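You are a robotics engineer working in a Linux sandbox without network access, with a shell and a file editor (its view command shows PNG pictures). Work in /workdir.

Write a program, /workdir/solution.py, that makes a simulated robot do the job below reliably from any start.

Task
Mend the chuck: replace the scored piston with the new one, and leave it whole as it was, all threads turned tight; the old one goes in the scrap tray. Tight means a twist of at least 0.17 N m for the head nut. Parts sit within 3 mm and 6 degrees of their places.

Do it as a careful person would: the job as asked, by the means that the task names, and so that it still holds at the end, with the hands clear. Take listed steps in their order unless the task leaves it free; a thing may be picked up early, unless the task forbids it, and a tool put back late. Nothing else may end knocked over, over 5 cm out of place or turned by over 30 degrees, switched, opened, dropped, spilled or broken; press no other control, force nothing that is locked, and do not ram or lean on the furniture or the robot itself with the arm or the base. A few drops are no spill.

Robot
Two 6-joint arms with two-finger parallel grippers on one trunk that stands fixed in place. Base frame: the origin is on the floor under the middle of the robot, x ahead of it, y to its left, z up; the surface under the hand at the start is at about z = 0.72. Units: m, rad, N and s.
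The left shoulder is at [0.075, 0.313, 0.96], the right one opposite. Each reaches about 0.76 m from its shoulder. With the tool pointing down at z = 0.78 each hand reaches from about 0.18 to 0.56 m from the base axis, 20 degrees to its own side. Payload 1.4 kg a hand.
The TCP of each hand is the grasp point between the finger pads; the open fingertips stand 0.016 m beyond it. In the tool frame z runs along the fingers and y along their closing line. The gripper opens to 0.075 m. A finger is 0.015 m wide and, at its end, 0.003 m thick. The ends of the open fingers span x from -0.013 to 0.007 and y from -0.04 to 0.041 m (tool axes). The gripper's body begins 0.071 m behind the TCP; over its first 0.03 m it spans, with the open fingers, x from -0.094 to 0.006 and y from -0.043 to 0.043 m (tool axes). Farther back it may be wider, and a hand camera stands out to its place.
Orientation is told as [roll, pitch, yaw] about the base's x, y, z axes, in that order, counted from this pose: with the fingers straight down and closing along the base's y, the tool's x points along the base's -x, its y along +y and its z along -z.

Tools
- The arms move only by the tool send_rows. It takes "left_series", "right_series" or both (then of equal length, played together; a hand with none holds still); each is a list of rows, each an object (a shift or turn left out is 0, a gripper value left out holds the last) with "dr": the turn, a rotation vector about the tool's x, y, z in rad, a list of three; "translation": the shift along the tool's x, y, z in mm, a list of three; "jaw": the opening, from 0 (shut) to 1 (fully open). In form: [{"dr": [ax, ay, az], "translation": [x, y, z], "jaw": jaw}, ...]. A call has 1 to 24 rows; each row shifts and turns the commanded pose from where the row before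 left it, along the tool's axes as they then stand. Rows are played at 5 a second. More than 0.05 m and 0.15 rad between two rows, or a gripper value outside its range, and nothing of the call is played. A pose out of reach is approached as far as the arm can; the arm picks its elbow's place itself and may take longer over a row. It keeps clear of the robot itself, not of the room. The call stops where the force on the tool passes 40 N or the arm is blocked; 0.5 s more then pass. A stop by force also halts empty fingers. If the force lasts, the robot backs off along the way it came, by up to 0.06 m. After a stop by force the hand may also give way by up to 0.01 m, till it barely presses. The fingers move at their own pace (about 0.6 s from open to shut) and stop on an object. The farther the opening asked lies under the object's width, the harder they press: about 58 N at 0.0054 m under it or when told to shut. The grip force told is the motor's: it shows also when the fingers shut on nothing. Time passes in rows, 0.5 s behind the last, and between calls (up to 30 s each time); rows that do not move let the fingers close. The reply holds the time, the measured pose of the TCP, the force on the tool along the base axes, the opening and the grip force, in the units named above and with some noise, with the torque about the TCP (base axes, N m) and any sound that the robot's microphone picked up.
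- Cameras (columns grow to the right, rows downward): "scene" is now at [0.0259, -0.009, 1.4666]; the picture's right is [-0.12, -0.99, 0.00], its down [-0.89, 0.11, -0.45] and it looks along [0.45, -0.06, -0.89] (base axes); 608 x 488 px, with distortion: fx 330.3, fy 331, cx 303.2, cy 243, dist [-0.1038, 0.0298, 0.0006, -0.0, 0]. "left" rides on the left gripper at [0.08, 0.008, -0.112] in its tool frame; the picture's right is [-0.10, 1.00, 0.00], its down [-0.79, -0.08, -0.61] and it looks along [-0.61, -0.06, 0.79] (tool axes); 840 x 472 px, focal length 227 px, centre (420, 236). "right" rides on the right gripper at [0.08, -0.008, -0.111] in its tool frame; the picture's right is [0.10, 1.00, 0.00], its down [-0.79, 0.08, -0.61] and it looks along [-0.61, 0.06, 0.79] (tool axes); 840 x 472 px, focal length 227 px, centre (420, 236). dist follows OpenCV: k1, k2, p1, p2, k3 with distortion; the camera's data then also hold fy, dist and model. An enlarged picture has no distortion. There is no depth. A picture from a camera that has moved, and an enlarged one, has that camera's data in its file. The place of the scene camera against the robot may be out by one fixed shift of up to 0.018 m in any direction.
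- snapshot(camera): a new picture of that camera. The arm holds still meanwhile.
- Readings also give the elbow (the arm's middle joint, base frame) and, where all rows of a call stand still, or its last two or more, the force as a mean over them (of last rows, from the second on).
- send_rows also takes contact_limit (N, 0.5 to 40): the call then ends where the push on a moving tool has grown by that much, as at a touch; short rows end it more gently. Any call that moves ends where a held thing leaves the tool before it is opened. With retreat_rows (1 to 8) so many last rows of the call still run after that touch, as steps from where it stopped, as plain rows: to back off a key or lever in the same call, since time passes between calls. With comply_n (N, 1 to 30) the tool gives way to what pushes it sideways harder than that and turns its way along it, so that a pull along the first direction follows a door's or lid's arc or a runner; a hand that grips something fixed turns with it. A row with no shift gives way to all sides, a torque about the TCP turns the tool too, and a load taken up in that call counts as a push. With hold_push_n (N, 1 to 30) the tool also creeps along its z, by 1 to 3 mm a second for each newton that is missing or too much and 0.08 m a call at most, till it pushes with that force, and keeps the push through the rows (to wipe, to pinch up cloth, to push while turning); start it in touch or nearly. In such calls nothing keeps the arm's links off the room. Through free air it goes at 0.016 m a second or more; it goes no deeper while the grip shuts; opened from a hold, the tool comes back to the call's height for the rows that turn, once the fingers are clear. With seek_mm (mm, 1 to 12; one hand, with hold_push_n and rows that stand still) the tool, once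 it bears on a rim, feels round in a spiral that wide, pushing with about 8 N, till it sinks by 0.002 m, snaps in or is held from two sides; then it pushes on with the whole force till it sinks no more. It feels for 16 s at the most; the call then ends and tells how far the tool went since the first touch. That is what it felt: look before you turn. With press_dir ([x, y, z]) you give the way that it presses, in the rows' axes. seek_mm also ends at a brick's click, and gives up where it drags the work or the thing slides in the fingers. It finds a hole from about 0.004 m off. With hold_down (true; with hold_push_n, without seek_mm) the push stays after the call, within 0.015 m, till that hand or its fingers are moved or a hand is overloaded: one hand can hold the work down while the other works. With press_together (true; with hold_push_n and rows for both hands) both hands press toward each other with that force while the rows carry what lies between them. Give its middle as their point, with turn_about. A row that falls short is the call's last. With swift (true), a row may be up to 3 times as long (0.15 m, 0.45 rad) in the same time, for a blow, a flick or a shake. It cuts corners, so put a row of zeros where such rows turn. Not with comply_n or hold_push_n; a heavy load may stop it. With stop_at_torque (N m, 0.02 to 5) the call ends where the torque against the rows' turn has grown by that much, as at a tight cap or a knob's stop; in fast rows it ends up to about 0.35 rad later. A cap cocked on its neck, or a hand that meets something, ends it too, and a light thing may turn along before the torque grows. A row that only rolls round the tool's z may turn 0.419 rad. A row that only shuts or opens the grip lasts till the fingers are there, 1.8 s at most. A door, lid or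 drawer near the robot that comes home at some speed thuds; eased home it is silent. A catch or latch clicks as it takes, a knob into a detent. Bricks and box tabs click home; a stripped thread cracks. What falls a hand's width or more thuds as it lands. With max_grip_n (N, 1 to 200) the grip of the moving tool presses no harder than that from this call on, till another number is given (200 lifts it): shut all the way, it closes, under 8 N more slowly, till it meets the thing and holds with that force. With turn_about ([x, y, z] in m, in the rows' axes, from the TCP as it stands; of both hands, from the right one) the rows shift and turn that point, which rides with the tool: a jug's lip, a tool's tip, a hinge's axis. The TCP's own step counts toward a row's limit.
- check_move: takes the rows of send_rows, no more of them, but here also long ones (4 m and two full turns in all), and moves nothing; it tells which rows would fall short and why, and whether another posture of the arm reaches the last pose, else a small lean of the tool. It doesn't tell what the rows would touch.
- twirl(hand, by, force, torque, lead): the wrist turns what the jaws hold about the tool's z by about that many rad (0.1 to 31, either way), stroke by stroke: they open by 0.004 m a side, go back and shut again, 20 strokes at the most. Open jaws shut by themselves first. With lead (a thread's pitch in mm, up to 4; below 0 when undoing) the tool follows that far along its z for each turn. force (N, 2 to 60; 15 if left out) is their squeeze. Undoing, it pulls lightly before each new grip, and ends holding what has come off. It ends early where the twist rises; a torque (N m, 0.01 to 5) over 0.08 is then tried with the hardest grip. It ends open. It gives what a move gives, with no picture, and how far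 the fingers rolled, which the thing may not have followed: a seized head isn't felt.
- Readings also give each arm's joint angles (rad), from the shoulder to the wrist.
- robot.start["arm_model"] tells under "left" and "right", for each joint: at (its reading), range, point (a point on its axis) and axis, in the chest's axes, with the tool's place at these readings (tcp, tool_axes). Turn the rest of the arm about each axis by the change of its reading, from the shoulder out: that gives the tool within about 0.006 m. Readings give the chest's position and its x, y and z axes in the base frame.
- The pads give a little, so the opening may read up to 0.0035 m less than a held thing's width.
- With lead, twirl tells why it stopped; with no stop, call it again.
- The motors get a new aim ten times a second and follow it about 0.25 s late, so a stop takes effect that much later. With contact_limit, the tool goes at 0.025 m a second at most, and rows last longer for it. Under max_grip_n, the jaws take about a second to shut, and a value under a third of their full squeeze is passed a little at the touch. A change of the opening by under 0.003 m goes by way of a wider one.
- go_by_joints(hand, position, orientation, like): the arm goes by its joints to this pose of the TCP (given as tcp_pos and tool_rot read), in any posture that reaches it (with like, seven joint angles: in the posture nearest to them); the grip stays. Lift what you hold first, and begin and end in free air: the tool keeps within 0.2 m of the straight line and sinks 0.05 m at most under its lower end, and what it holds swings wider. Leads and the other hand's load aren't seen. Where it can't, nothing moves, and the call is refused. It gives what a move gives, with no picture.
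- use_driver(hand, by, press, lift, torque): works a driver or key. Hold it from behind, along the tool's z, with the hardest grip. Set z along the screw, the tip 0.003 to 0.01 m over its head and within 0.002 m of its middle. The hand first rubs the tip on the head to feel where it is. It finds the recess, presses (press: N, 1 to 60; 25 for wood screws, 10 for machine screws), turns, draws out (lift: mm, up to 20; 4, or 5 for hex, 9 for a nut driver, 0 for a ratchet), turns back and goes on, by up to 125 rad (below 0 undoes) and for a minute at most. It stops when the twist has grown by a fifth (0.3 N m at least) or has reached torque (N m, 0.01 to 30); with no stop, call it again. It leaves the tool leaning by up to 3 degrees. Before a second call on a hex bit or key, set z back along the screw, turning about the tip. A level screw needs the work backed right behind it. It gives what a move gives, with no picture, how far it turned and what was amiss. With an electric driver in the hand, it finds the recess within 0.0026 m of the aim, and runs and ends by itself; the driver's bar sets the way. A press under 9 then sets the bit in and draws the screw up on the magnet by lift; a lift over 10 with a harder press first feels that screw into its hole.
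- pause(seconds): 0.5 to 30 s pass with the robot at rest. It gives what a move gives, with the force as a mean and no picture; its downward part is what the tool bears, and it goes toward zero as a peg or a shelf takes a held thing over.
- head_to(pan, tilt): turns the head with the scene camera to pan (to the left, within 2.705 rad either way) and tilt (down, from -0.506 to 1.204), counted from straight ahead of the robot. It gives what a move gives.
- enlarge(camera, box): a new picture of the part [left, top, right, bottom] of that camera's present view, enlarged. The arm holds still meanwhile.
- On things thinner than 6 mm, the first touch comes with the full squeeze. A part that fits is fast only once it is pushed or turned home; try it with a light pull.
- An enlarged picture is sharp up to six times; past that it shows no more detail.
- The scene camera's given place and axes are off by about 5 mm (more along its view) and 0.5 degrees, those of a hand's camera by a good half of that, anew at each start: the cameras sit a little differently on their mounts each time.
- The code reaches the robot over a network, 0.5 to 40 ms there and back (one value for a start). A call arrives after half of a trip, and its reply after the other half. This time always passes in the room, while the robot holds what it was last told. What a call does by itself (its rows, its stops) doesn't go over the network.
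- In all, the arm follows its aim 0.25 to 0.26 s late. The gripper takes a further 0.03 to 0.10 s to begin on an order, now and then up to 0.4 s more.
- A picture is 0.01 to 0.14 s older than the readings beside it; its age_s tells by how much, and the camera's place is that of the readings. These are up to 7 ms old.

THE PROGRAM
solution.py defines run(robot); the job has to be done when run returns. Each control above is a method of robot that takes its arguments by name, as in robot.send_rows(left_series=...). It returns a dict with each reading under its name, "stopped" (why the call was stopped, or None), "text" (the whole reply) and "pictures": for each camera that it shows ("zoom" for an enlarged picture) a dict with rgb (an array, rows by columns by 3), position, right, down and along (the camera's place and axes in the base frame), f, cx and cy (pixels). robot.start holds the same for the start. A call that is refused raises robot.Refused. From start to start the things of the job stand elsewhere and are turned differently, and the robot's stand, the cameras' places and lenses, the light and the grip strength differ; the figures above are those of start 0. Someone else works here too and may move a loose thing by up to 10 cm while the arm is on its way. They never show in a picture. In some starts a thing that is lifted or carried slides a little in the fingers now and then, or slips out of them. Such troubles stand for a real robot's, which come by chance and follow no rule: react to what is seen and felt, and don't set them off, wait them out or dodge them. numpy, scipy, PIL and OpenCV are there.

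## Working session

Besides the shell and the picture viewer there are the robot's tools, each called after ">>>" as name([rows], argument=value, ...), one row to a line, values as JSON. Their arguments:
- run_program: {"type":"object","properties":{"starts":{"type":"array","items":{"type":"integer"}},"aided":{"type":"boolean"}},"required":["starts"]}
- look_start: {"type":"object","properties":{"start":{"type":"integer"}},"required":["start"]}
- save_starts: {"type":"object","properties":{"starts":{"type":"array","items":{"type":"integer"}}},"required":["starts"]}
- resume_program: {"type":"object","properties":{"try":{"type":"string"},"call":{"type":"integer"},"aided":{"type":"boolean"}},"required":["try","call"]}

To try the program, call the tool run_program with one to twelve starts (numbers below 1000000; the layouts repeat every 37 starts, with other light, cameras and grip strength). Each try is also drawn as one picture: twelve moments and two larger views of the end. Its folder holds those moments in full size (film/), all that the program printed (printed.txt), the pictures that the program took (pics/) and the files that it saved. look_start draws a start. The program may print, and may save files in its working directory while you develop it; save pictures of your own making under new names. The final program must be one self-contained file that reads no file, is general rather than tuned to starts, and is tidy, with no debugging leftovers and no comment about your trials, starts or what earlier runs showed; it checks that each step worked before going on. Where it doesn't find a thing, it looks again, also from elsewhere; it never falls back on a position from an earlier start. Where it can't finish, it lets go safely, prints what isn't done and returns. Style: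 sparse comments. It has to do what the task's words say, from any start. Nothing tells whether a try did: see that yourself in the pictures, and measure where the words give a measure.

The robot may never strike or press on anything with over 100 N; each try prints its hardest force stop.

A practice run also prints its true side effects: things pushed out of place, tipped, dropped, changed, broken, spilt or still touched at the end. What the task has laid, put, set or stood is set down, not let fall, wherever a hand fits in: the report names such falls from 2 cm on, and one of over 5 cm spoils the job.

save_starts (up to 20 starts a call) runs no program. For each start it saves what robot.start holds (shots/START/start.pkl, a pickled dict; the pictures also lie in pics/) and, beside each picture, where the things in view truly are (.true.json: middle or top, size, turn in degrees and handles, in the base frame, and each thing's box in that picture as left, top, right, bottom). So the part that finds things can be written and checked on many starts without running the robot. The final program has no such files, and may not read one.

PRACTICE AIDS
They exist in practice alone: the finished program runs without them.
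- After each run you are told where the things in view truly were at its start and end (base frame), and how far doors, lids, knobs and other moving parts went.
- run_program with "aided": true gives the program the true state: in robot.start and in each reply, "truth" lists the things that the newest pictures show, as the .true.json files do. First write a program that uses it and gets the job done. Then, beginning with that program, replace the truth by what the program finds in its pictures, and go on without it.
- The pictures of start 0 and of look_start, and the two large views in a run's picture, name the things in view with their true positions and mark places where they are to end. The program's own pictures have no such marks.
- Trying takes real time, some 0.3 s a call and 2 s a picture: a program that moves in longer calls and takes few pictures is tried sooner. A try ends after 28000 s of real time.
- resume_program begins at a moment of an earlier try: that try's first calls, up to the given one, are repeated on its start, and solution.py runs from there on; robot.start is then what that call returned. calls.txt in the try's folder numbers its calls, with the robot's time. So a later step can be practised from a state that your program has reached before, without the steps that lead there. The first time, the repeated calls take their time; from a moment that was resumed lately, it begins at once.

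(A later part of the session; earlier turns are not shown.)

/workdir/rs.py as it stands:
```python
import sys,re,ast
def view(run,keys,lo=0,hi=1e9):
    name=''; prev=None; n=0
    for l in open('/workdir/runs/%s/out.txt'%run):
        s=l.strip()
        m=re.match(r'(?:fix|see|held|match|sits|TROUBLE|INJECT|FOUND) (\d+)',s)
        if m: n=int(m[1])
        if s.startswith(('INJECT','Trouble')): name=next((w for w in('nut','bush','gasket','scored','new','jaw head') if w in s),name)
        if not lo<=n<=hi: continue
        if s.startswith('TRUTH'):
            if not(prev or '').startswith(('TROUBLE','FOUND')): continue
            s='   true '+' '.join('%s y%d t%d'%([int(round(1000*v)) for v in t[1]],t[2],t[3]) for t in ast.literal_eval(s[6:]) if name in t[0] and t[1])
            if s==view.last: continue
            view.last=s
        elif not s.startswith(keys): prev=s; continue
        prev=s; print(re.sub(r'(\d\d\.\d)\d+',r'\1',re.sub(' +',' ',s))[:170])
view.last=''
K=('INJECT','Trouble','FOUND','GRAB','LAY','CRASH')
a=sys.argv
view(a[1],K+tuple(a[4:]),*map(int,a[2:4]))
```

>>> run_program(starts=[88,96,101,0,1,3,8,11,16,22,23,34], aided=true)

```text
start 88: the program ran to its end; ended at 986 s after 688 calls; force stops 0; side effects: none; picture: runs/027_start88/film.png
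truly, at the start (base frame, m): new piston middle [0.511, -0.27, 0.742], turned -138.0 degrees; head gasket middle [0.485, 0.178, 0.788], turned -90.0 degrees; jaw head middle [0.485, 0.178, 0.808], turned -90.0 degrees; head nut middle [0.485, 0.223, 0.826], turned -90.0 degrees; head nut middle [0.485, 0.133, 0.826], turned -90.0 degrees; scrap tray top [0.45, -0.104, 0.724], turned 126.0 degrees; scrap tray middle [0.45, -0.104, 0.732], turned 126.0 degrees; spray bottle trigger middle [0.566, 0.612, 1.125], turned to -0.0 degrees (shut 0.0, open 20.0); spray bottle middle [0.6, 0.6, 1.035], turned -20.0 degrees; blue piston tray middle [0.415, -0.272, 0.725], turned -90.0 degrees; sponge middle [0.52, 0.77, 0.916]
truly, at the end (base frame, m): new piston middle [0.485, 0.177, 0.788], turned -75.0 degrees; head gasket middle [0.485, 0.177, 0.788], turned -90.0 degrees; jaw head middle [0.485, 0.177, 0.808], turned -90.0 degrees; head nut middle [0.485, 0.223, 0.826], turned -19.0 degrees; head nut middle [0.485, 0.133, 0.826], turned 102.0 degrees; scored piston middle [0.451, -0.104, 0.746], turned -138.0 degrees; scrap tray top [0.45, -0.104, 0.724], turned 126.0 degrees; spray bottle trigger middle [0.566, 0.612, 1.125], turned to -0.0 degrees (shut 0.0, open 20.0); blue piston tray middle [0.415, -0.272, 0.725], turned -90.0 degrees
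truly, parts that move: spray bottle trigger turns from 0 (shut) to 20 (open) degrees: -0 at the start, -0 to -0 on the way, -0 at the end
DONE [] 1 troubles

start 96: the program ran to its end; ended at 839 s after 583 calls; force stops 0; side effects: none; picture: runs/027_start96/film.png
truly, at the start (base frame, m): new piston middle [0.348, -0.226, 0.746], turned 155.0 degrees; head gasket middle [0.435, 0.228, 0.788], turned -90.0 degrees; jaw head middle [0.435, 0.228, 0.808], turned -90.0 degrees; head nut middle [0.435, 0.273, 0.826], turned -90.0 degrees; head nut middle [0.435, 0.183, 0.826], turned -90.0 degrees; scrap tray top [0.337, -0.046, 0.724], turned -89.0 degrees; scrap tray middle [0.337, -0.046, 0.732], turned -89.0 degrees; blue piston tray middle [0.38, -0.255, 0.725], turned -72.0 degrees; leaflet middle [0.68, 0.108, 0.853], turned -86.0 degrees; spray bottle middle [0.55, 0.65, 1.035], turned -20.0 degrees
truly, at the end (base frame, m): new piston middle [0.435, 0.227, 0.788], turned -154.0 degrees; head gasket middle [0.435, 0.228, 0.788], turned -90.0 degrees; jaw head middle [0.435, 0.228, 0.808], turned -90.0 degrees; head nut middle [0.435, 0.273, 0.826], turned 42.0 degrees; head nut middle [0.435, 0.183, 0.826], turned 44.0 degrees; scored piston middle [0.339, -0.046, 0.746], turned -131.0 degrees; scrap tray top [0.337, -0.046, 0.724], turned -89.0 degrees; blue piston tray middle [0.381, -0.255, 0.725], turned -73.0 degrees
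DONE [] 0 troubles

start 101: the program ran to its end; ended at 869 s after 620 calls; force stops 0; side effects: none; picture: runs/027_start101/film.png
truly, at the start (base frame, m): new piston middle [0.358, 0.005, 0.742], turned -120.0 degrees; head gasket middle [0.485, 0.228, 0.788], turned -90.0 degrees; jaw head middle [0.485, 0.228, 0.808], turned -90.0 degrees; head nut middle [0.485, 0.273, 0.826], turned -90.0 degrees; head nut middle [0.485, 0.183, 0.826], turned -90.0 degrees; scrap tray top [0.513, -0.023, 0.724], turned 33.0 degrees; blue piston tray middle [0.415, -0.222, 0.725], turned -90.0 degrees; scrap tray middle [0.513, -0.023, 0.732], turned 33.0 degrees; spray bottle middle [0.6, 0.65, 1.035], turned -20.0 degrees
truly, at the end (base frame, m): new piston middle [0.485, 0.227, 0.788], turned -89.0 degrees; head gasket middle [0.486, 0.227, 0.788], turned -90.0 degrees; jaw head middle [0.484, 0.227, 0.808], turned -90.0 degrees; head nut middle [0.485, 0.273, 0.826], turned 39.0 degrees; head nut middle [0.485, 0.183, 0.826], turned -71.0 degrees; scored piston middle [0.513, -0.024, 0.746], turned -142.0 degrees; scrap tray top [0.513, -0.023, 0.724], turned 33.0 degrees; spray bottle trigger middle [0.566, 0.662, 1.125], turned to -0.0 degrees (shut 0.0, open 20.0); blue piston tray middle [0.415, -0.222, 0.725], turned -90.0 degrees
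truly, parts that move: spray bottle trigger turns from 0 (shut) to 20 (open) degrees: -0 at the start, -0 to -0 on the way, -0 at the end
DONE [] 0 troubles

start 0: the program ran to its end; ended at 3948 s after 1120 calls; force stops 0; side effects: service bush on the floor; picture: runs/027_start0/film.png
truly, at the start (base frame, m): new piston middle [0.276, -0.257, 0.742], turned -57.0 degrees; head gasket middle [0.435, 0.178, 0.788], turned -90.0 degrees; jaw head middle [0.435, 0.178, 0.808], turned -90.0 degrees; head nut middle [0.435, 0.223, 0.826], turned -90.0 degrees; head nut middle [0.435, 0.133, 0.826], turned -90.0 degrees; scrap tray top [0.453, -0.068, 0.724], turned 18.0 degrees; scrap tray middle [0.453, -0.068, 0.732], turned 18.0 degrees; blue piston tray middle [0.365, -0.272, 0.725], turned -90.0 degrees; spray bottle middle [0.55, 0.6, 1.035], turned -20.0 degrees; sponge middle [0.47, 0.77, 0.916]; leaflet middle [0.661, -0.014, 0.853], turned -91.0 degrees
truly, at the end (base frame, m): new piston middle [0.276, -0.257, 0.742], turned -57.0 degrees; head gasket middle [0.435, 0.178, 0.789], turned -90.0 degrees; jaw head middle [0.388, 0.321, 0.737], turned 0.0 degrees; head nut middle [0.39, 0.049, 0.729], turned -52.0 degrees; head nut middle [0.504, 0.306, 0.729], turned -58.0 degrees; scored piston middle [0.435, 0.178, 0.788], turned -90.0 degrees; scrap tray top [0.453, -0.068, 0.724], turned 18.0 degrees; blue piston tray middle [0.365, -0.272, 0.725], turned -90.0 degrees; spray bottle middle [0.55, 0.6, 1.035], turned -20.0 degrees
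truly, parts that move: drawer slides from 0 (shut) to 475 (open) mm: 0 at the start, 0 to 0 on the way, 0 at the end
DONE [' take off the guide bush; take off the ga'] 6 troubles

start 1: the program ran to its end; ended at 2598 s after 1335 calls; force stops 0; side effects: none; picture: runs/027_start1/film.png
truly, at the start (base frame, m): new piston middle [0.372, -0.225, 0.742], turned -68.0 degrees; head gasket middle [0.504, -0.111, 0.788], turned -135.0 degrees; jaw head middle [0.504, -0.111, 0.808], turned -135.0 degrees; head nut middle [0.536, -0.079, 0.826], turned -135.0 degrees; head nut middle [0.472, -0.143, 0.826], turned -135.0 degrees; scrap tray top [0.273, -0.297, 0.724], turned -146.0 degrees; scrap tray middle [0.273, -0.297, 0.732], turned -146.0 degrees; blue piston tray middle [0.136, -0.38, 0.725], turned -135.0 degrees; leaflet middle [0.634, -0.396, 0.853], turned -153.0 degrees
truly, at the end (base frame, m): new piston middle [0.504, -0.11, 0.788], turned -146.0 degrees; head gasket middle [0.505, -0.11, 0.788], turned -135.0 degrees; jaw head middle [0.505, -0.11, 0.808], turned -134.0 degrees; head nut middle [0.536, -0.079, 0.826], turned -76.0 degrees; head nut middle [0.472, -0.143, 0.826], turned -26.0 degrees; scored piston middle [0.271, -0.301, 0.746], turned 123.0 degrees; scrap tray top [0.271, -0.304, 0.724], turned -145.0 degrees; scrap tray middle [0.271, -0.304, 0.732], turned -145.0 degrees; blue piston tray middle [0.136, -0.38, 0.725], turned -135.0 degrees
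truly, parts that move: spray bottle trigger turns from 0 (shut) to 20 (open) degrees: -0 at the start, -0 to -0 on the way, -0 at the end
DONE [] 6 troubles

start 3: the program ran to its end; ended at 1316 s after 784 calls; force stops 0; side effects: none; picture: runs/027_start3/film.png
truly, at the start (base frame, m): new piston middle [0.362, -0.28, 0.746], turned -108.0 degrees; head gasket middle [0.485, 0.228, 0.788], turned -90.0 degrees; jaw head middle [0.485, 0.228, 0.808], turned -90.0 degrees; head nut middle [0.485, 0.273, 0.826], turned -90.0 degrees; head nut middle [0.485, 0.183, 0.826], turned -90.0 degrees; scrap tray top [0.43, -0.047, 0.724], turned 145.0 degrees; scrap tray middle [0.43, -0.047, 0.732], turned 145.0 degrees; blue piston tray middle [0.394, -0.267, 0.725], turned -118.0 degrees
truly, at the end (base frame, m): new piston middle [0.485, 0.228, 0.788], turned -54.0 degrees; head gasket middle [0.485, 0.228, 0.788], turned -90.0 degrees; jaw head middle [0.484, 0.228, 0.808], turned 90.0 degrees; head nut middle [0.485, 0.273, 0.826], turned -15.0 degrees; head nut middle [0.485, 0.183, 0.826], turned 160.0 degrees; scored piston middle [0.432, -0.047, 0.746], turned -124.0 degrees; scrap tray top [0.43, -0.047, 0.724], turned 145.0 degrees; blue piston tray middle [0.394, -0.267, 0.725], turned -118.0 degrees
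DONE [] 5 troubles

start 8: the program ran to its end; ended at 1557 s after 1098 calls; force stops 0; side effects: none; picture: runs/027_start8/film.png
truly, at the start (base frame, m): new piston middle [0.446, -0.304, 0.746], turned 21.0 degrees; head gasket middle [0.535, 0.128, 0.788], turned -90.0 degrees; jaw head middle [0.535, 0.128, 0.808], turned -90.0 degrees; head nut middle [0.535, 0.173, 0.826], turned -90.0 degrees; head nut middle [0.535, 0.083, 0.826], turned -90.0 degrees; scrap tray top [0.571, -0.103, 0.724], turned 109.0 degrees; blue piston tray middle [0.443, -0.346, 0.725], turned -99.0 degrees; scrap tray middle [0.571, -0.103, 0.732], turned 109.0 degrees; spray bottle trigger middle [0.616, 0.562, 1.125], turned to -0.0 degrees (shut 0.0, open 20.0); spray bottle middle [0.65, 0.55, 1.035], turned -20.0 degrees; sponge middle [0.57, 0.72, 0.916]
truly, at the end (base frame, m): new piston middle [0.535, 0.128, 0.788], turned 89.0 degrees; head gasket middle [0.535, 0.128, 0.788], turned -90.0 degrees; jaw head middle [0.534, 0.127, 0.808], turned 90.0 degrees; head nut middle [0.535, 0.173, 0.826], turned -41.0 degrees; head nut middle [0.535, 0.083, 0.826], turned -107.0 degrees; scored piston middle [0.576, -0.102, 0.746], turned -101.0 degrees; scrap tray top [0.572, -0.103, 0.724], turned 109.0 degrees; spray bottle trigger middle [0.616, 0.562, 1.125], turned to -0.0 degrees (shut 0.0, open 20.0)
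truly, parts that move: spray bottle trigger turns from 0 (shut) to 20 (open) degrees: -0 at the start, -0 to -0 on the way, -0 at the end; drawer slides from 0 (shut) to 475 (open) mm: 0 at the start, 0 to 0 on the way, 0 at the end
DONE [] 4 troubles

start 11: the program ran to its end; ended at 3241 s after 1222 calls; force stops 0; side effects: none; picture: runs/027_start11/film.png
truly, at the start (base frame, m): new piston middle [0.275, -0.14, 0.742], turned -166.0 degrees; head gasket middle [0.504, -0.111, 0.788], turned -135.0 degrees; jaw head middle [0.504, -0.111, 0.808], turned -135.0 degrees; head nut middle [0.536, -0.079, 0.826], turned -135.0 degrees; head nut middle [0.472, -0.143, 0.826], turned -135.0 degrees; scrap tray top [0.328, -0.31, 0.724], turned -134.0 degrees; scrap tray middle [0.328, -0.31, 0.732], turned -134.0 degrees; blue piston tray middle [0.136, -0.38, 0.725], turned -135.0 degrees; leaflet middle [0.628, -0.413, 0.853], turned -140.0 degrees
truly, at the end (base frame, m): new piston middle [0.505, -0.112, 0.788], turned 146.0 degrees; head gasket middle [0.505, -0.111, 0.789], turned -135.0 degrees; guide bush middle [0.505, -0.112, 0.795], turned -116.0 degrees; jaw head middle [0.375, -0.052, 0.737], turned -165.0 degrees; head nut middle [0.499, -0.244, 0.729], turned -128.0 degrees; head nut middle [0.394, -0.104, 0.731], turned -56.0 degrees; scored piston middle [0.326, -0.32, 0.746], turned -161.0 degrees; scrap tray top [0.325, -0.314, 0.724], turned -134.0 degrees; scrap tray middle [0.325, -0.314, 0.732], turned -134.0 degrees; blue piston tray middle [0.136, -0.38, 0.725], turned -135.0 degrees
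truly, parts that move: spray bottle trigger turns from 0 (shut) to 20 (open) degrees: -0 at the start, -0 to -0 on the way, -0 at the end
DONE [' fit the guide bush; fit the jaw head; fi'] 9 troubles

start 16: the program ran to its end; ended at 3886 s after 1756 calls; force stops 0; side effects: service nut on the floor; picture: runs/027_start16/film.png
truly, at the start (base frame, m): new piston middle [0.414, -0.133, 0.742], turned 109.0 degrees; head gasket middle [0.535, 0.178, 0.788], turned -90.0 degrees; jaw head middle [0.535, 0.178, 0.808], turned -90.0 degrees; head nut middle [0.535, 0.223, 0.826], turned -90.0 degrees; head nut middle [0.535, 0.133, 0.826], turned -90.0 degrees; scrap tray top [0.521, 0.008, 0.724], turned 23.0 degrees; scrap tray middle [0.521, 0.008, 0.732], turned 23.0 degrees; blue piston tray middle [0.465, -0.272, 0.725], turned -90.0 degrees; spray bottle trigger middle [0.616, 0.612, 1.125], turned to -0.0 degrees (shut 0.0, open 20.0); spray bottle middle [0.65, 0.6, 1.035], turned -20.0 degrees; sponge middle [0.57, 0.77, 0.916]
truly, at the end (base frame, m): new piston middle [0.536, 0.178, 0.788], turned 147.0 degrees; head gasket middle [0.536, 0.178, 0.788], turned -90.0 degrees; jaw head middle [0.535, 0.178, 0.808], turned -90.0 degrees; head nut middle [0.535, 0.133, 0.826], turned -55.0 degrees; scored piston middle [0.523, 0.006, 0.746], turned -137.0 degrees; scrap tray top [0.521, 0.007, 0.724], turned 23.0 degrees
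truly, parts that move: spray bottle trigger turns from 0 (shut) to 20 (open) degrees: -0 at the start, -0 to -0 on the way, -0 at the end; drawer slides from 0 (shut) to 475 (open) mm: 0 at the start, 0 to 0 on the way, 0 at the end
DONE [' fit the head nut; clear the hands'] 9 troubles

start 22: the program ran to its end; ended at 3687 s after 1460 calls; force stops 0; side effects: none; picture: runs/027_start22/film.png
truly, at the start (base frame, m): new piston middle [0.348, -0.226, 0.746], turned 155.0 degrees; head gasket middle [0.435, 0.228, 0.788], turned -90.0 degrees; jaw head middle [0.435, 0.228, 0.808], turned -90.0 degrees; head nut middle [0.435, 0.273, 0.826], turned -90.0 degrees; head nut middle [0.435, 0.183, 0.826], turned -90.0 degrees; scrap tray top [0.337, -0.046, 0.724], turned -89.0 degrees; scrap tray middle [0.337, -0.046, 0.732], turned -89.0 degrees; spray bottle trigger middle [0.516, 0.662, 1.125], turned to -0.0 degrees (shut 0.0, open 20.0); blue piston tray middle [0.38, -0.255, 0.725], turned -72.0 degrees; spray bottle middle [0.55, 0.65, 1.035], turned -20.0 degrees; sponge middle [0.47, 0.82, 0.916]
truly, at the end (base frame, m): new piston middle [0.435, 0.228, 0.788], turned -149.0 degrees; head gasket middle [0.435, 0.227, 0.788], turned -90.0 degrees; jaw head middle [0.435, 0.228, 0.808], turned -90.0 degrees; head nut middle [0.081, 0.165, 0.057], turned -148.0 degrees; head nut middle [0.435, 0.183, 0.826], turned 45.0 degrees; scored piston middle [0.338, -0.047, 0.746], turned 124.0 degrees; scrap tray top [0.337, -0.046, 0.724], turned -89.0 degrees; spray bottle trigger middle [0.516, 0.662, 1.125], turned to -0.0 degrees (shut 0.0, open 20.0); blue piston tray middle [0.38, -0.255, 0.725], turned -72.0 degrees
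truly, parts that move: spray bottle trigger turns from 0 (shut) to 20 (open) degrees: -0 at the start, -0 to -0 on the way, -0 at the end
DONE [' fit the head nut; clear the hands'] 11 troubles

start 23: the program ran to its end; ended at 3520 s after 1280 calls; force stops 0; side effects: service nut is still touched; picture: runs/027_start23/film.png
truly, at the start (base frame, m): new piston middle [0.507, -0.12, 0.742], turned 132.0 degrees; head gasket middle [0.535, 0.078, 0.788], turned -90.0 degrees; jaw head middle [0.535, 0.078, 0.808], turned -90.0 degrees; head nut middle [0.535, 0.123, 0.826], turned -90.0 degrees; head nut middle [0.535, 0.033, 0.826], turned -90.0 degrees; scrap tray top [0.619, -0.103, 0.724], turned 169.0 degrees; blue piston tray middle [0.465, -0.372, 0.725], turned -90.0 degrees; scrap tray middle [0.619, -0.103, 0.732], turned 169.0 degrees
truly, at the end (base frame, m): new piston middle [0.507, -0.12, 0.742], turned 132.0 degrees; head gasket middle [0.535, 0.078, 0.788], turned -90.0 degrees; jaw head middle [0.535, 0.078, 0.808], turned -90.0 degrees; head nut middle [0.506, 0.19, 0.729], turned -135.0 degrees; head nut middle [0.104, 0.083, 0.149], turned 31.0 degrees; scrap tray top [0.619, -0.103, 0.724], turned 169.0 degrees; spray bottle trigger middle [0.616, 0.512, 1.125], turned to -0.0 degrees (shut 0.0, open 20.0); spray bottle middle [0.65, 0.5, 1.035], turned -20.0 degrees
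truly, parts that move: spray bottle trigger turns from 0 (shut) to 20 (open) degrees: -0 at the start, -0 to -0 on the way, -0 at the end
DONE [' take off the head nut; take off the jaw '] 9 troubles

start 34: the program ran to its end; ended at 669 s after 361 calls; force stops 0; side effects: none; picture: runs/027_start34/film.png
truly, at the start (base frame, m): new piston middle [0.583, -0.039, 0.742], turned 66.0 degrees; head gasket middle [0.485, 0.228, 0.788], turned -90.0 degrees; jaw head middle [0.485, 0.228, 0.808], turned -90.0 degrees; head nut middle [0.485, 0.273, 0.826], turned -90.0 degrees; head nut middle [0.485, 0.183, 0.826], turned -90.0 degrees; scrap tray top [0.565, -0.222, 0.724], turned -90.0 degrees; blue piston tray middle [0.415, -0.222, 0.725], turned -90.0 degrees; scrap tray middle [0.565, -0.222, 0.732], turned -90.0 degrees
truly, at the end (base frame, m): new piston middle [0.583, -0.039, 0.742], turned 66.0 degrees; head gasket middle [0.439, 0.245, 0.729], turned -90.0 degrees; guide bush middle [0.422, 0.034, 0.727], turned -117.0 degrees; jaw head middle [0.439, 0.369, 0.737], turned 0.0 degrees; head nut middle [0.44, 0.099, 0.729], turned -110.0 degrees; head nut middle [0.408, 0.146, 0.729], turned -173.0 degrees; scored piston middle [0.485, 0.228, 0.788], turned -91.0 degrees; scrap tray top [0.565, -0.222, 0.724], turned -90.0 degrees; blue piston tray middle [0.415, -0.222, 0.725], turned -90.0 degrees
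truly, parts that move: spray bottle trigger turns from 0 (shut) to 20 (open) degrees: -0 at the start, -0 to -0 on the way, -0 at the end
DONE [' take off the gasket; scrap the scored pi'] 7 troubles
```

```bash
cd /workdir; for s in 88 0 34 23 11; do echo "== $s"; python3 rs.py 027_start$s | grep -v "^ true $\|^GRAB" | uniq | cut -c1-125 | awk '!s[$0]++ || /INJECT|slipped/'; done
```

```text
== 88
Trouble: the jaw head has slipped.
 true [429, 319, 737] y-3 t0
FOUND 452 jaw head [433.8 314.2 736.5] 0.003342491767993958
== 0
INJECT 191 guide bush [368.8 121.1 863.7] 10 25
Trouble: the guide bush has slipped.
 true [354, -222, 13] y-46 t90
Trouble: the guide bush is not in sight.
== 34
INJECT 183 jaw head [434.3 377.1 832.5] 19 27
Trouble: the jaw head has slipped.
 true [426, 302, 742] y50 t14
FOUND 200 jaw head [418.8 307.9 741.7] 14.5
LAY jaw head 0 cpu 54
FOUND 235 jaw head [432.4 375.3 736.5] 0.00899596209952527
 true [439, 369, 737] y0 t0
INJECT 271 gasket [382.4 260.0 858.3] 11 22
Trouble: the gasket has slipped.
 true [439, 245, 729] y-90 t164
FOUND 288 gasket [431.9 251.3 729.2] 15.6
Trouble: the gasket lies where no hand gets hold of it.
FOUND 305 gasket [431.9 251.4 729.2] 15.7
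FOUND 324 gasket [431.9 251.4 729.2] 15.5
FOUND 341 gasket [431.8 251.4 729.3 ] 15.6
FOUND 358 gasket [431.9 251.4 729.2] 15.7
== 23
INJECT 180 head nut [501.6 203.8 863.1] 10 21
Trouble: the head nut has slipped.
 true [517, 185, 733] y45 t90 [535, 33, 826] y-90 t0
FOUND 199 head nut [519.2 190.0 732.2] 89.9
Trouble: the head nut has slipped.
 true [536, 172, 731] y-79 t55 [535, 33, 826] y-90 t0
Trouble: the left arm stopped: stopped in row 2 (left hand): the held thing left the tool; the commanded pose is now the meas
 true [547, 184, 731] y-117 t53 [535, 33, 826] y-90 t0
FOUND 231 head nut [549.0 189.9 730.0] 53.9
 true [547, 184, 731] y-118 t53 [535, 33, 826] y-90 t0
LAY head nut 12 cpu 44
FOUND 267 head nut [525.5 199.1 732.2] 89.9
 true [524, 194, 733] y-1 t90 [535, 33, 826] y-90 t0
LAY head nut 1 cpu 60
FOUND 302 head nut [507.8 195.8 728.4] 0.0008366075638775458
 true [506, 190, 729] y-135 t0 [535, 33, 826] y-90 t0
INJECT 486 head nut [427.4 38.0 859.6] 13 24
Trouble: the head nut has slipped.
 true [506, 190, 729] y-135 t0 [104, 83, 149] y31 t180
Trouble: the head nut is not in sight.
== 11
INJECT 268 jaw head [460.3 -85.4 865.6] 7 25
Trouble: the jaw head has slipped.
 true [439, -42, 737] y-165 t180
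FOUND 289 jaw head [439.2 -41.7 736.3] 179.9
LAY jaw head 16 cpu 57
FOUND 323 jaw head [385.0 -21.4 776.1] 89.9
 true [385, -22, 776] y135 t90
LAY jaw head 2 cpu 91
FOUND 361 jaw head [374.4 -52.0 736.9] 0.0035099068652000294
 true [375, -52, 737] y-165 t0
Trouble: something is in the way of the right hand.
INJECT 515 guide bush [ 479.5 -261.9 862.8] 11 28
Trouble: the guide bush has slipped.
 true [464, -293, 727] y-99 t0
FOUND 533 guide bush [ 465.3 -293.8 728.1] 0.0015515343558940597
Trouble: the guide bush does not sit in its place.
 true [505, -112, 795] y-116 t0
Trouble: the guide bush is not in sight.
```

```bash
cd /workdir && for s in 16 22 1 3 8; do echo "== $s"; python3 rs.py 027_start$s | grep -v "^ true $\|^GRAB\|has slipped" | uniq | cut -c1-100 | sed -E 's/([0-9]\.[0-9])[0-9]+/\1/g' | awk '!s[$0]++ || /INJECT/'; done
```

```text
== 16
INJECT 271 jaw head [511.1 247.9 860.2] 8 27
 true [418, 197, 741] y-80 t138
FOUND 296 jaw head [413.1 203.9 741.1] 138.5
LAY jaw head 16 cpu 59
FOUND 336 jaw head [449.9 312.6 775.6] 90.0
 true [454, 305, 776] y60 t90
LAY jaw head 2 cpu 99
FOUND 373 jaw head [471.5 313.1 736.4] 0.0
 true [476, 306, 737] y0 t0
INJECT 438 scored piston [490.5 264.8 868.7] 10 29
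 true [517, 222, 808] y-85 t0
FOUND 460 scored piston [512.1 229.5 808.3] 0.0
LAY scored piston 0 cpu 158
FOUND 503 scored piston [403.5 22.2 741.7] 0.0
 true [408, 16, 742] y-143 t0
INJECT 655 jaw head [471.7 313.0 844.8] 7 26
 true [473, 306, 737] y1 t0
FOUND 674 jaw head [468.3 313.2 736.4] 0.0
INJECT 932 head nut [448.3 121.1 875.9 ] 15 34
 true [850, 400, 13] y28 t90 [535, 133, 826] y-55 t0
Trouble: the head nut is not in sight.
== 22
INJECT 90 head nut [386.5 146.6 866.1] 20 38
 true [351, 162, 729] y-166 t180 [435, 183, 826] y-90 t0
FOUND 110 head nut [348.6 161.2 728.7] 179.9
LAY head nut 15 cpu 33
FOUND 153 head nut [354.2 89.0 730.8] 53.9
 true [357, 91, 731] y-119 t53 [435, 183, 826] y-90 t0
LAY head nut 0 cpu 47
FOUND 185 head nut [384.5 86.8 728.7 ] 0.0
 true [387, 88, 729] y-118 t0 [435, 183, 826] y-90 t0
INJECT 268 jaw head [422.7 286.8 862.6] 8 27
 true [305, 240, 737] y-100 t180
FOUND 290 jaw head [302.8 239.6 736.7] 179.9
LAY jaw head 16 cpu 110
FOUND 328 jaw head [385.0 360.4 775.7] 89.9
 true [387, 361, 776] y60 t90
LAY jaw head 2 cpu 153
FOUND 370 jaw head [407.6 377.9 736.7] 0.0
 true [410, 378, 737] y0 t0
INJECT 386 guide bush [361.9 147.4 865.5 ] 11 25
 true [310, 170, 727] y-104 t0
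FOUND 408 guide bush [307.3 169.2 727.0] 0.0
INJECT 444 scored piston [416.9 110.7 881.2] 12 33
 true [428, 11, 732] y180 t90
FOUND 460 scored piston [425.8 8.1 731.3] 90.0
LAY scored piston 1 cpu 222
FOUND 499 scored piston [417.2 39.5 741.5] 0.0
 true [420, 41, 742] y140 t0
Trouble: the left hand cannot hold the new piston there.
 true [386, -266, 746] y158 t0
INJECT 760 head nut [421.8 207.5 864.0] 24 34
 true [81, 165, 57] y-148 t54 [435, 183, 826] y45 t0
Trouble: the head nut is not in sight.
== 1
INJECT 187 head nut [ 314.9 -189. 815.4 ] 23 30
 true [353, -173, 729] y-80 t0 [472, -143, 826] y-135 t0
FOUND 204 head nut [ 350.3 -172.4 728.5] 0.0
INJECT 272 head nut [ 414.1 -209.6 832.4] 21 31
 true [353, -173, 729] y-80 t0 [421, -203, 729] y-133 t0
FOUND 298 head nut [ 417.9 -202.9 728.3] 0.0
INJECT 409 new piston [ 434.4 -182.2 889.2] 13 27
 true [310, -214, 732] y45 t90
FOUND 430 new piston [ 306.2 -213.4 731.8] 90.0
LAY new piston 1 cpu 84
FOUND 507 new piston [ 369.0 -228.6 741.8] 0.0
 true [373, -228, 742] y-156 t0
INJECT 542 gasket [397.0 -75.2 857.7] 8 21
 true [400, -76, 723] y-134 t0
FOUND 559 gasket [397.4 -75.4 722.0] 0.0
INJECT 594 guide bush [ 318.2 -139.3 870.4] 10 30
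 true [293, -153, 727] y-106 t0
FOUND 832 guide bush [ 289.9 -152.5 727.0] 1.6
INJECT 1031 head nut [ 473.3 -120.4 866.4] 15 27
 true [277, -134, 729] y-75 t180 [472, -143, 826] y-27 t0
FOUND 1051 head nut [ 274.2 -132.6 728.6] 179.9
LAY head nut 15 cpu 923
FOUND 1084 head nut [ 351.6 -157.1 730.4] 54.0
 true [355, -157, 731] y-164 t58 [472, -143, 826] y-27 t0
LAY head nut 0 cpu 938
FOUND 1116 head nut [ 373.1 -165.0 728.6] 0.0
 true [376, -165, 729] y-132 t0 [472, -143, 826] y-27 t0
== 3
INJECT 156 head nut [444.2 124.3 861.1] 26 37
 true [465, 350, 729] y-33 t0 [443, 123, 729] y-113 t0
FOUND 178 head nut [441.6 131.1 728.5] 0.0
INJECT 191 jaw head [390.7 174.9 861.3] 12 24
 true [411, 171, 741] y-102 t11
FOUND 208 jaw head [409.7 179.1 740.6] 11.2
LAY jaw head 0 cpu 67
FOUND 243 jaw head [368.1 151.3 736.5] 0.0
 true [369, 143, 737] y-60 t0
INJECT 255 guide bush [435.2 85.0 864.3] 16 27
 true [450, 103, 727] y-107 t0
FOUND 283 guide bush [449.2 111.4 727.5] 0.0
INJECT 406 guide bush [467.3 171.1 860.7] 13 24
 true [466, 93, 727] y176 t0
FOUND 437 guide bush [464.8 101.1 727.5] 0.0
Trouble: the head nut is not where it was.
 true [465, 350, 729] y-33 t0 [525, 46, 729] y-100 t180
FOUND 519 head nut [525.2 53.6 728.5] 179.9
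LAY head nut 15 cpu 199
FOUND 557 head nut [405.2 103.9 730.5] 54.0
 true [465, 350, 729] y-33 t0 [406, 96, 731] y114 t58
LAY head nut 3 cpu 213
FOUND 589 head nut [411.8 98.5 728.5] 0.0
 true [465, 350, 729] y-33 t0 [413, 90, 729] y74 t0
== 8
INJECT 281 jaw head [516.7 162.2 859.6] 7 27
 true [403, 169, 742] y-82 t90
FOUND 303 jaw head [411.0 167.7 741.9] 89.9
LAY jaw head 5 cpu 57
FOUND 336 jaw head [429.9 261.4 736.4] 0.0
 true [422, 262, 737] y-31 t0
INJECT 389 gasket [432.0 137. 856.1] 25 40
 true [425, 141, 723] y150 t0
FOUND 406 gasket [432.9 139.8 722.5] 0.0
INJECT 419 scored piston [432.7 22.8 876.7 ] 15 30
 true [457, 44, 742] y-101 t0
FOUND 436 scored piston [464.6 42.3 742.0] 0.0
INJECT 876 head nut [513.8 126.5 855.8] 21 29
 true [398, 34, 729] y174 t180 [535, 83, 826] y-107 t0
FOUND 897 head nut [405.0 32.3 729.0] 179.9
LAY head nut 15 cpu 193
FOUND 940 head nut [444.5 67.6 730.6] 53.9
 true [437, 69, 731] y-133 t53 [535, 83, 826] y-107 t0
LAY head nut 0 cpu 209
FOUND 978 head nut [448.9 87.6 728.7] 0.0
 true [441, 89, 729] y-176 t0 [535, 83, 826] y-107 t0
```

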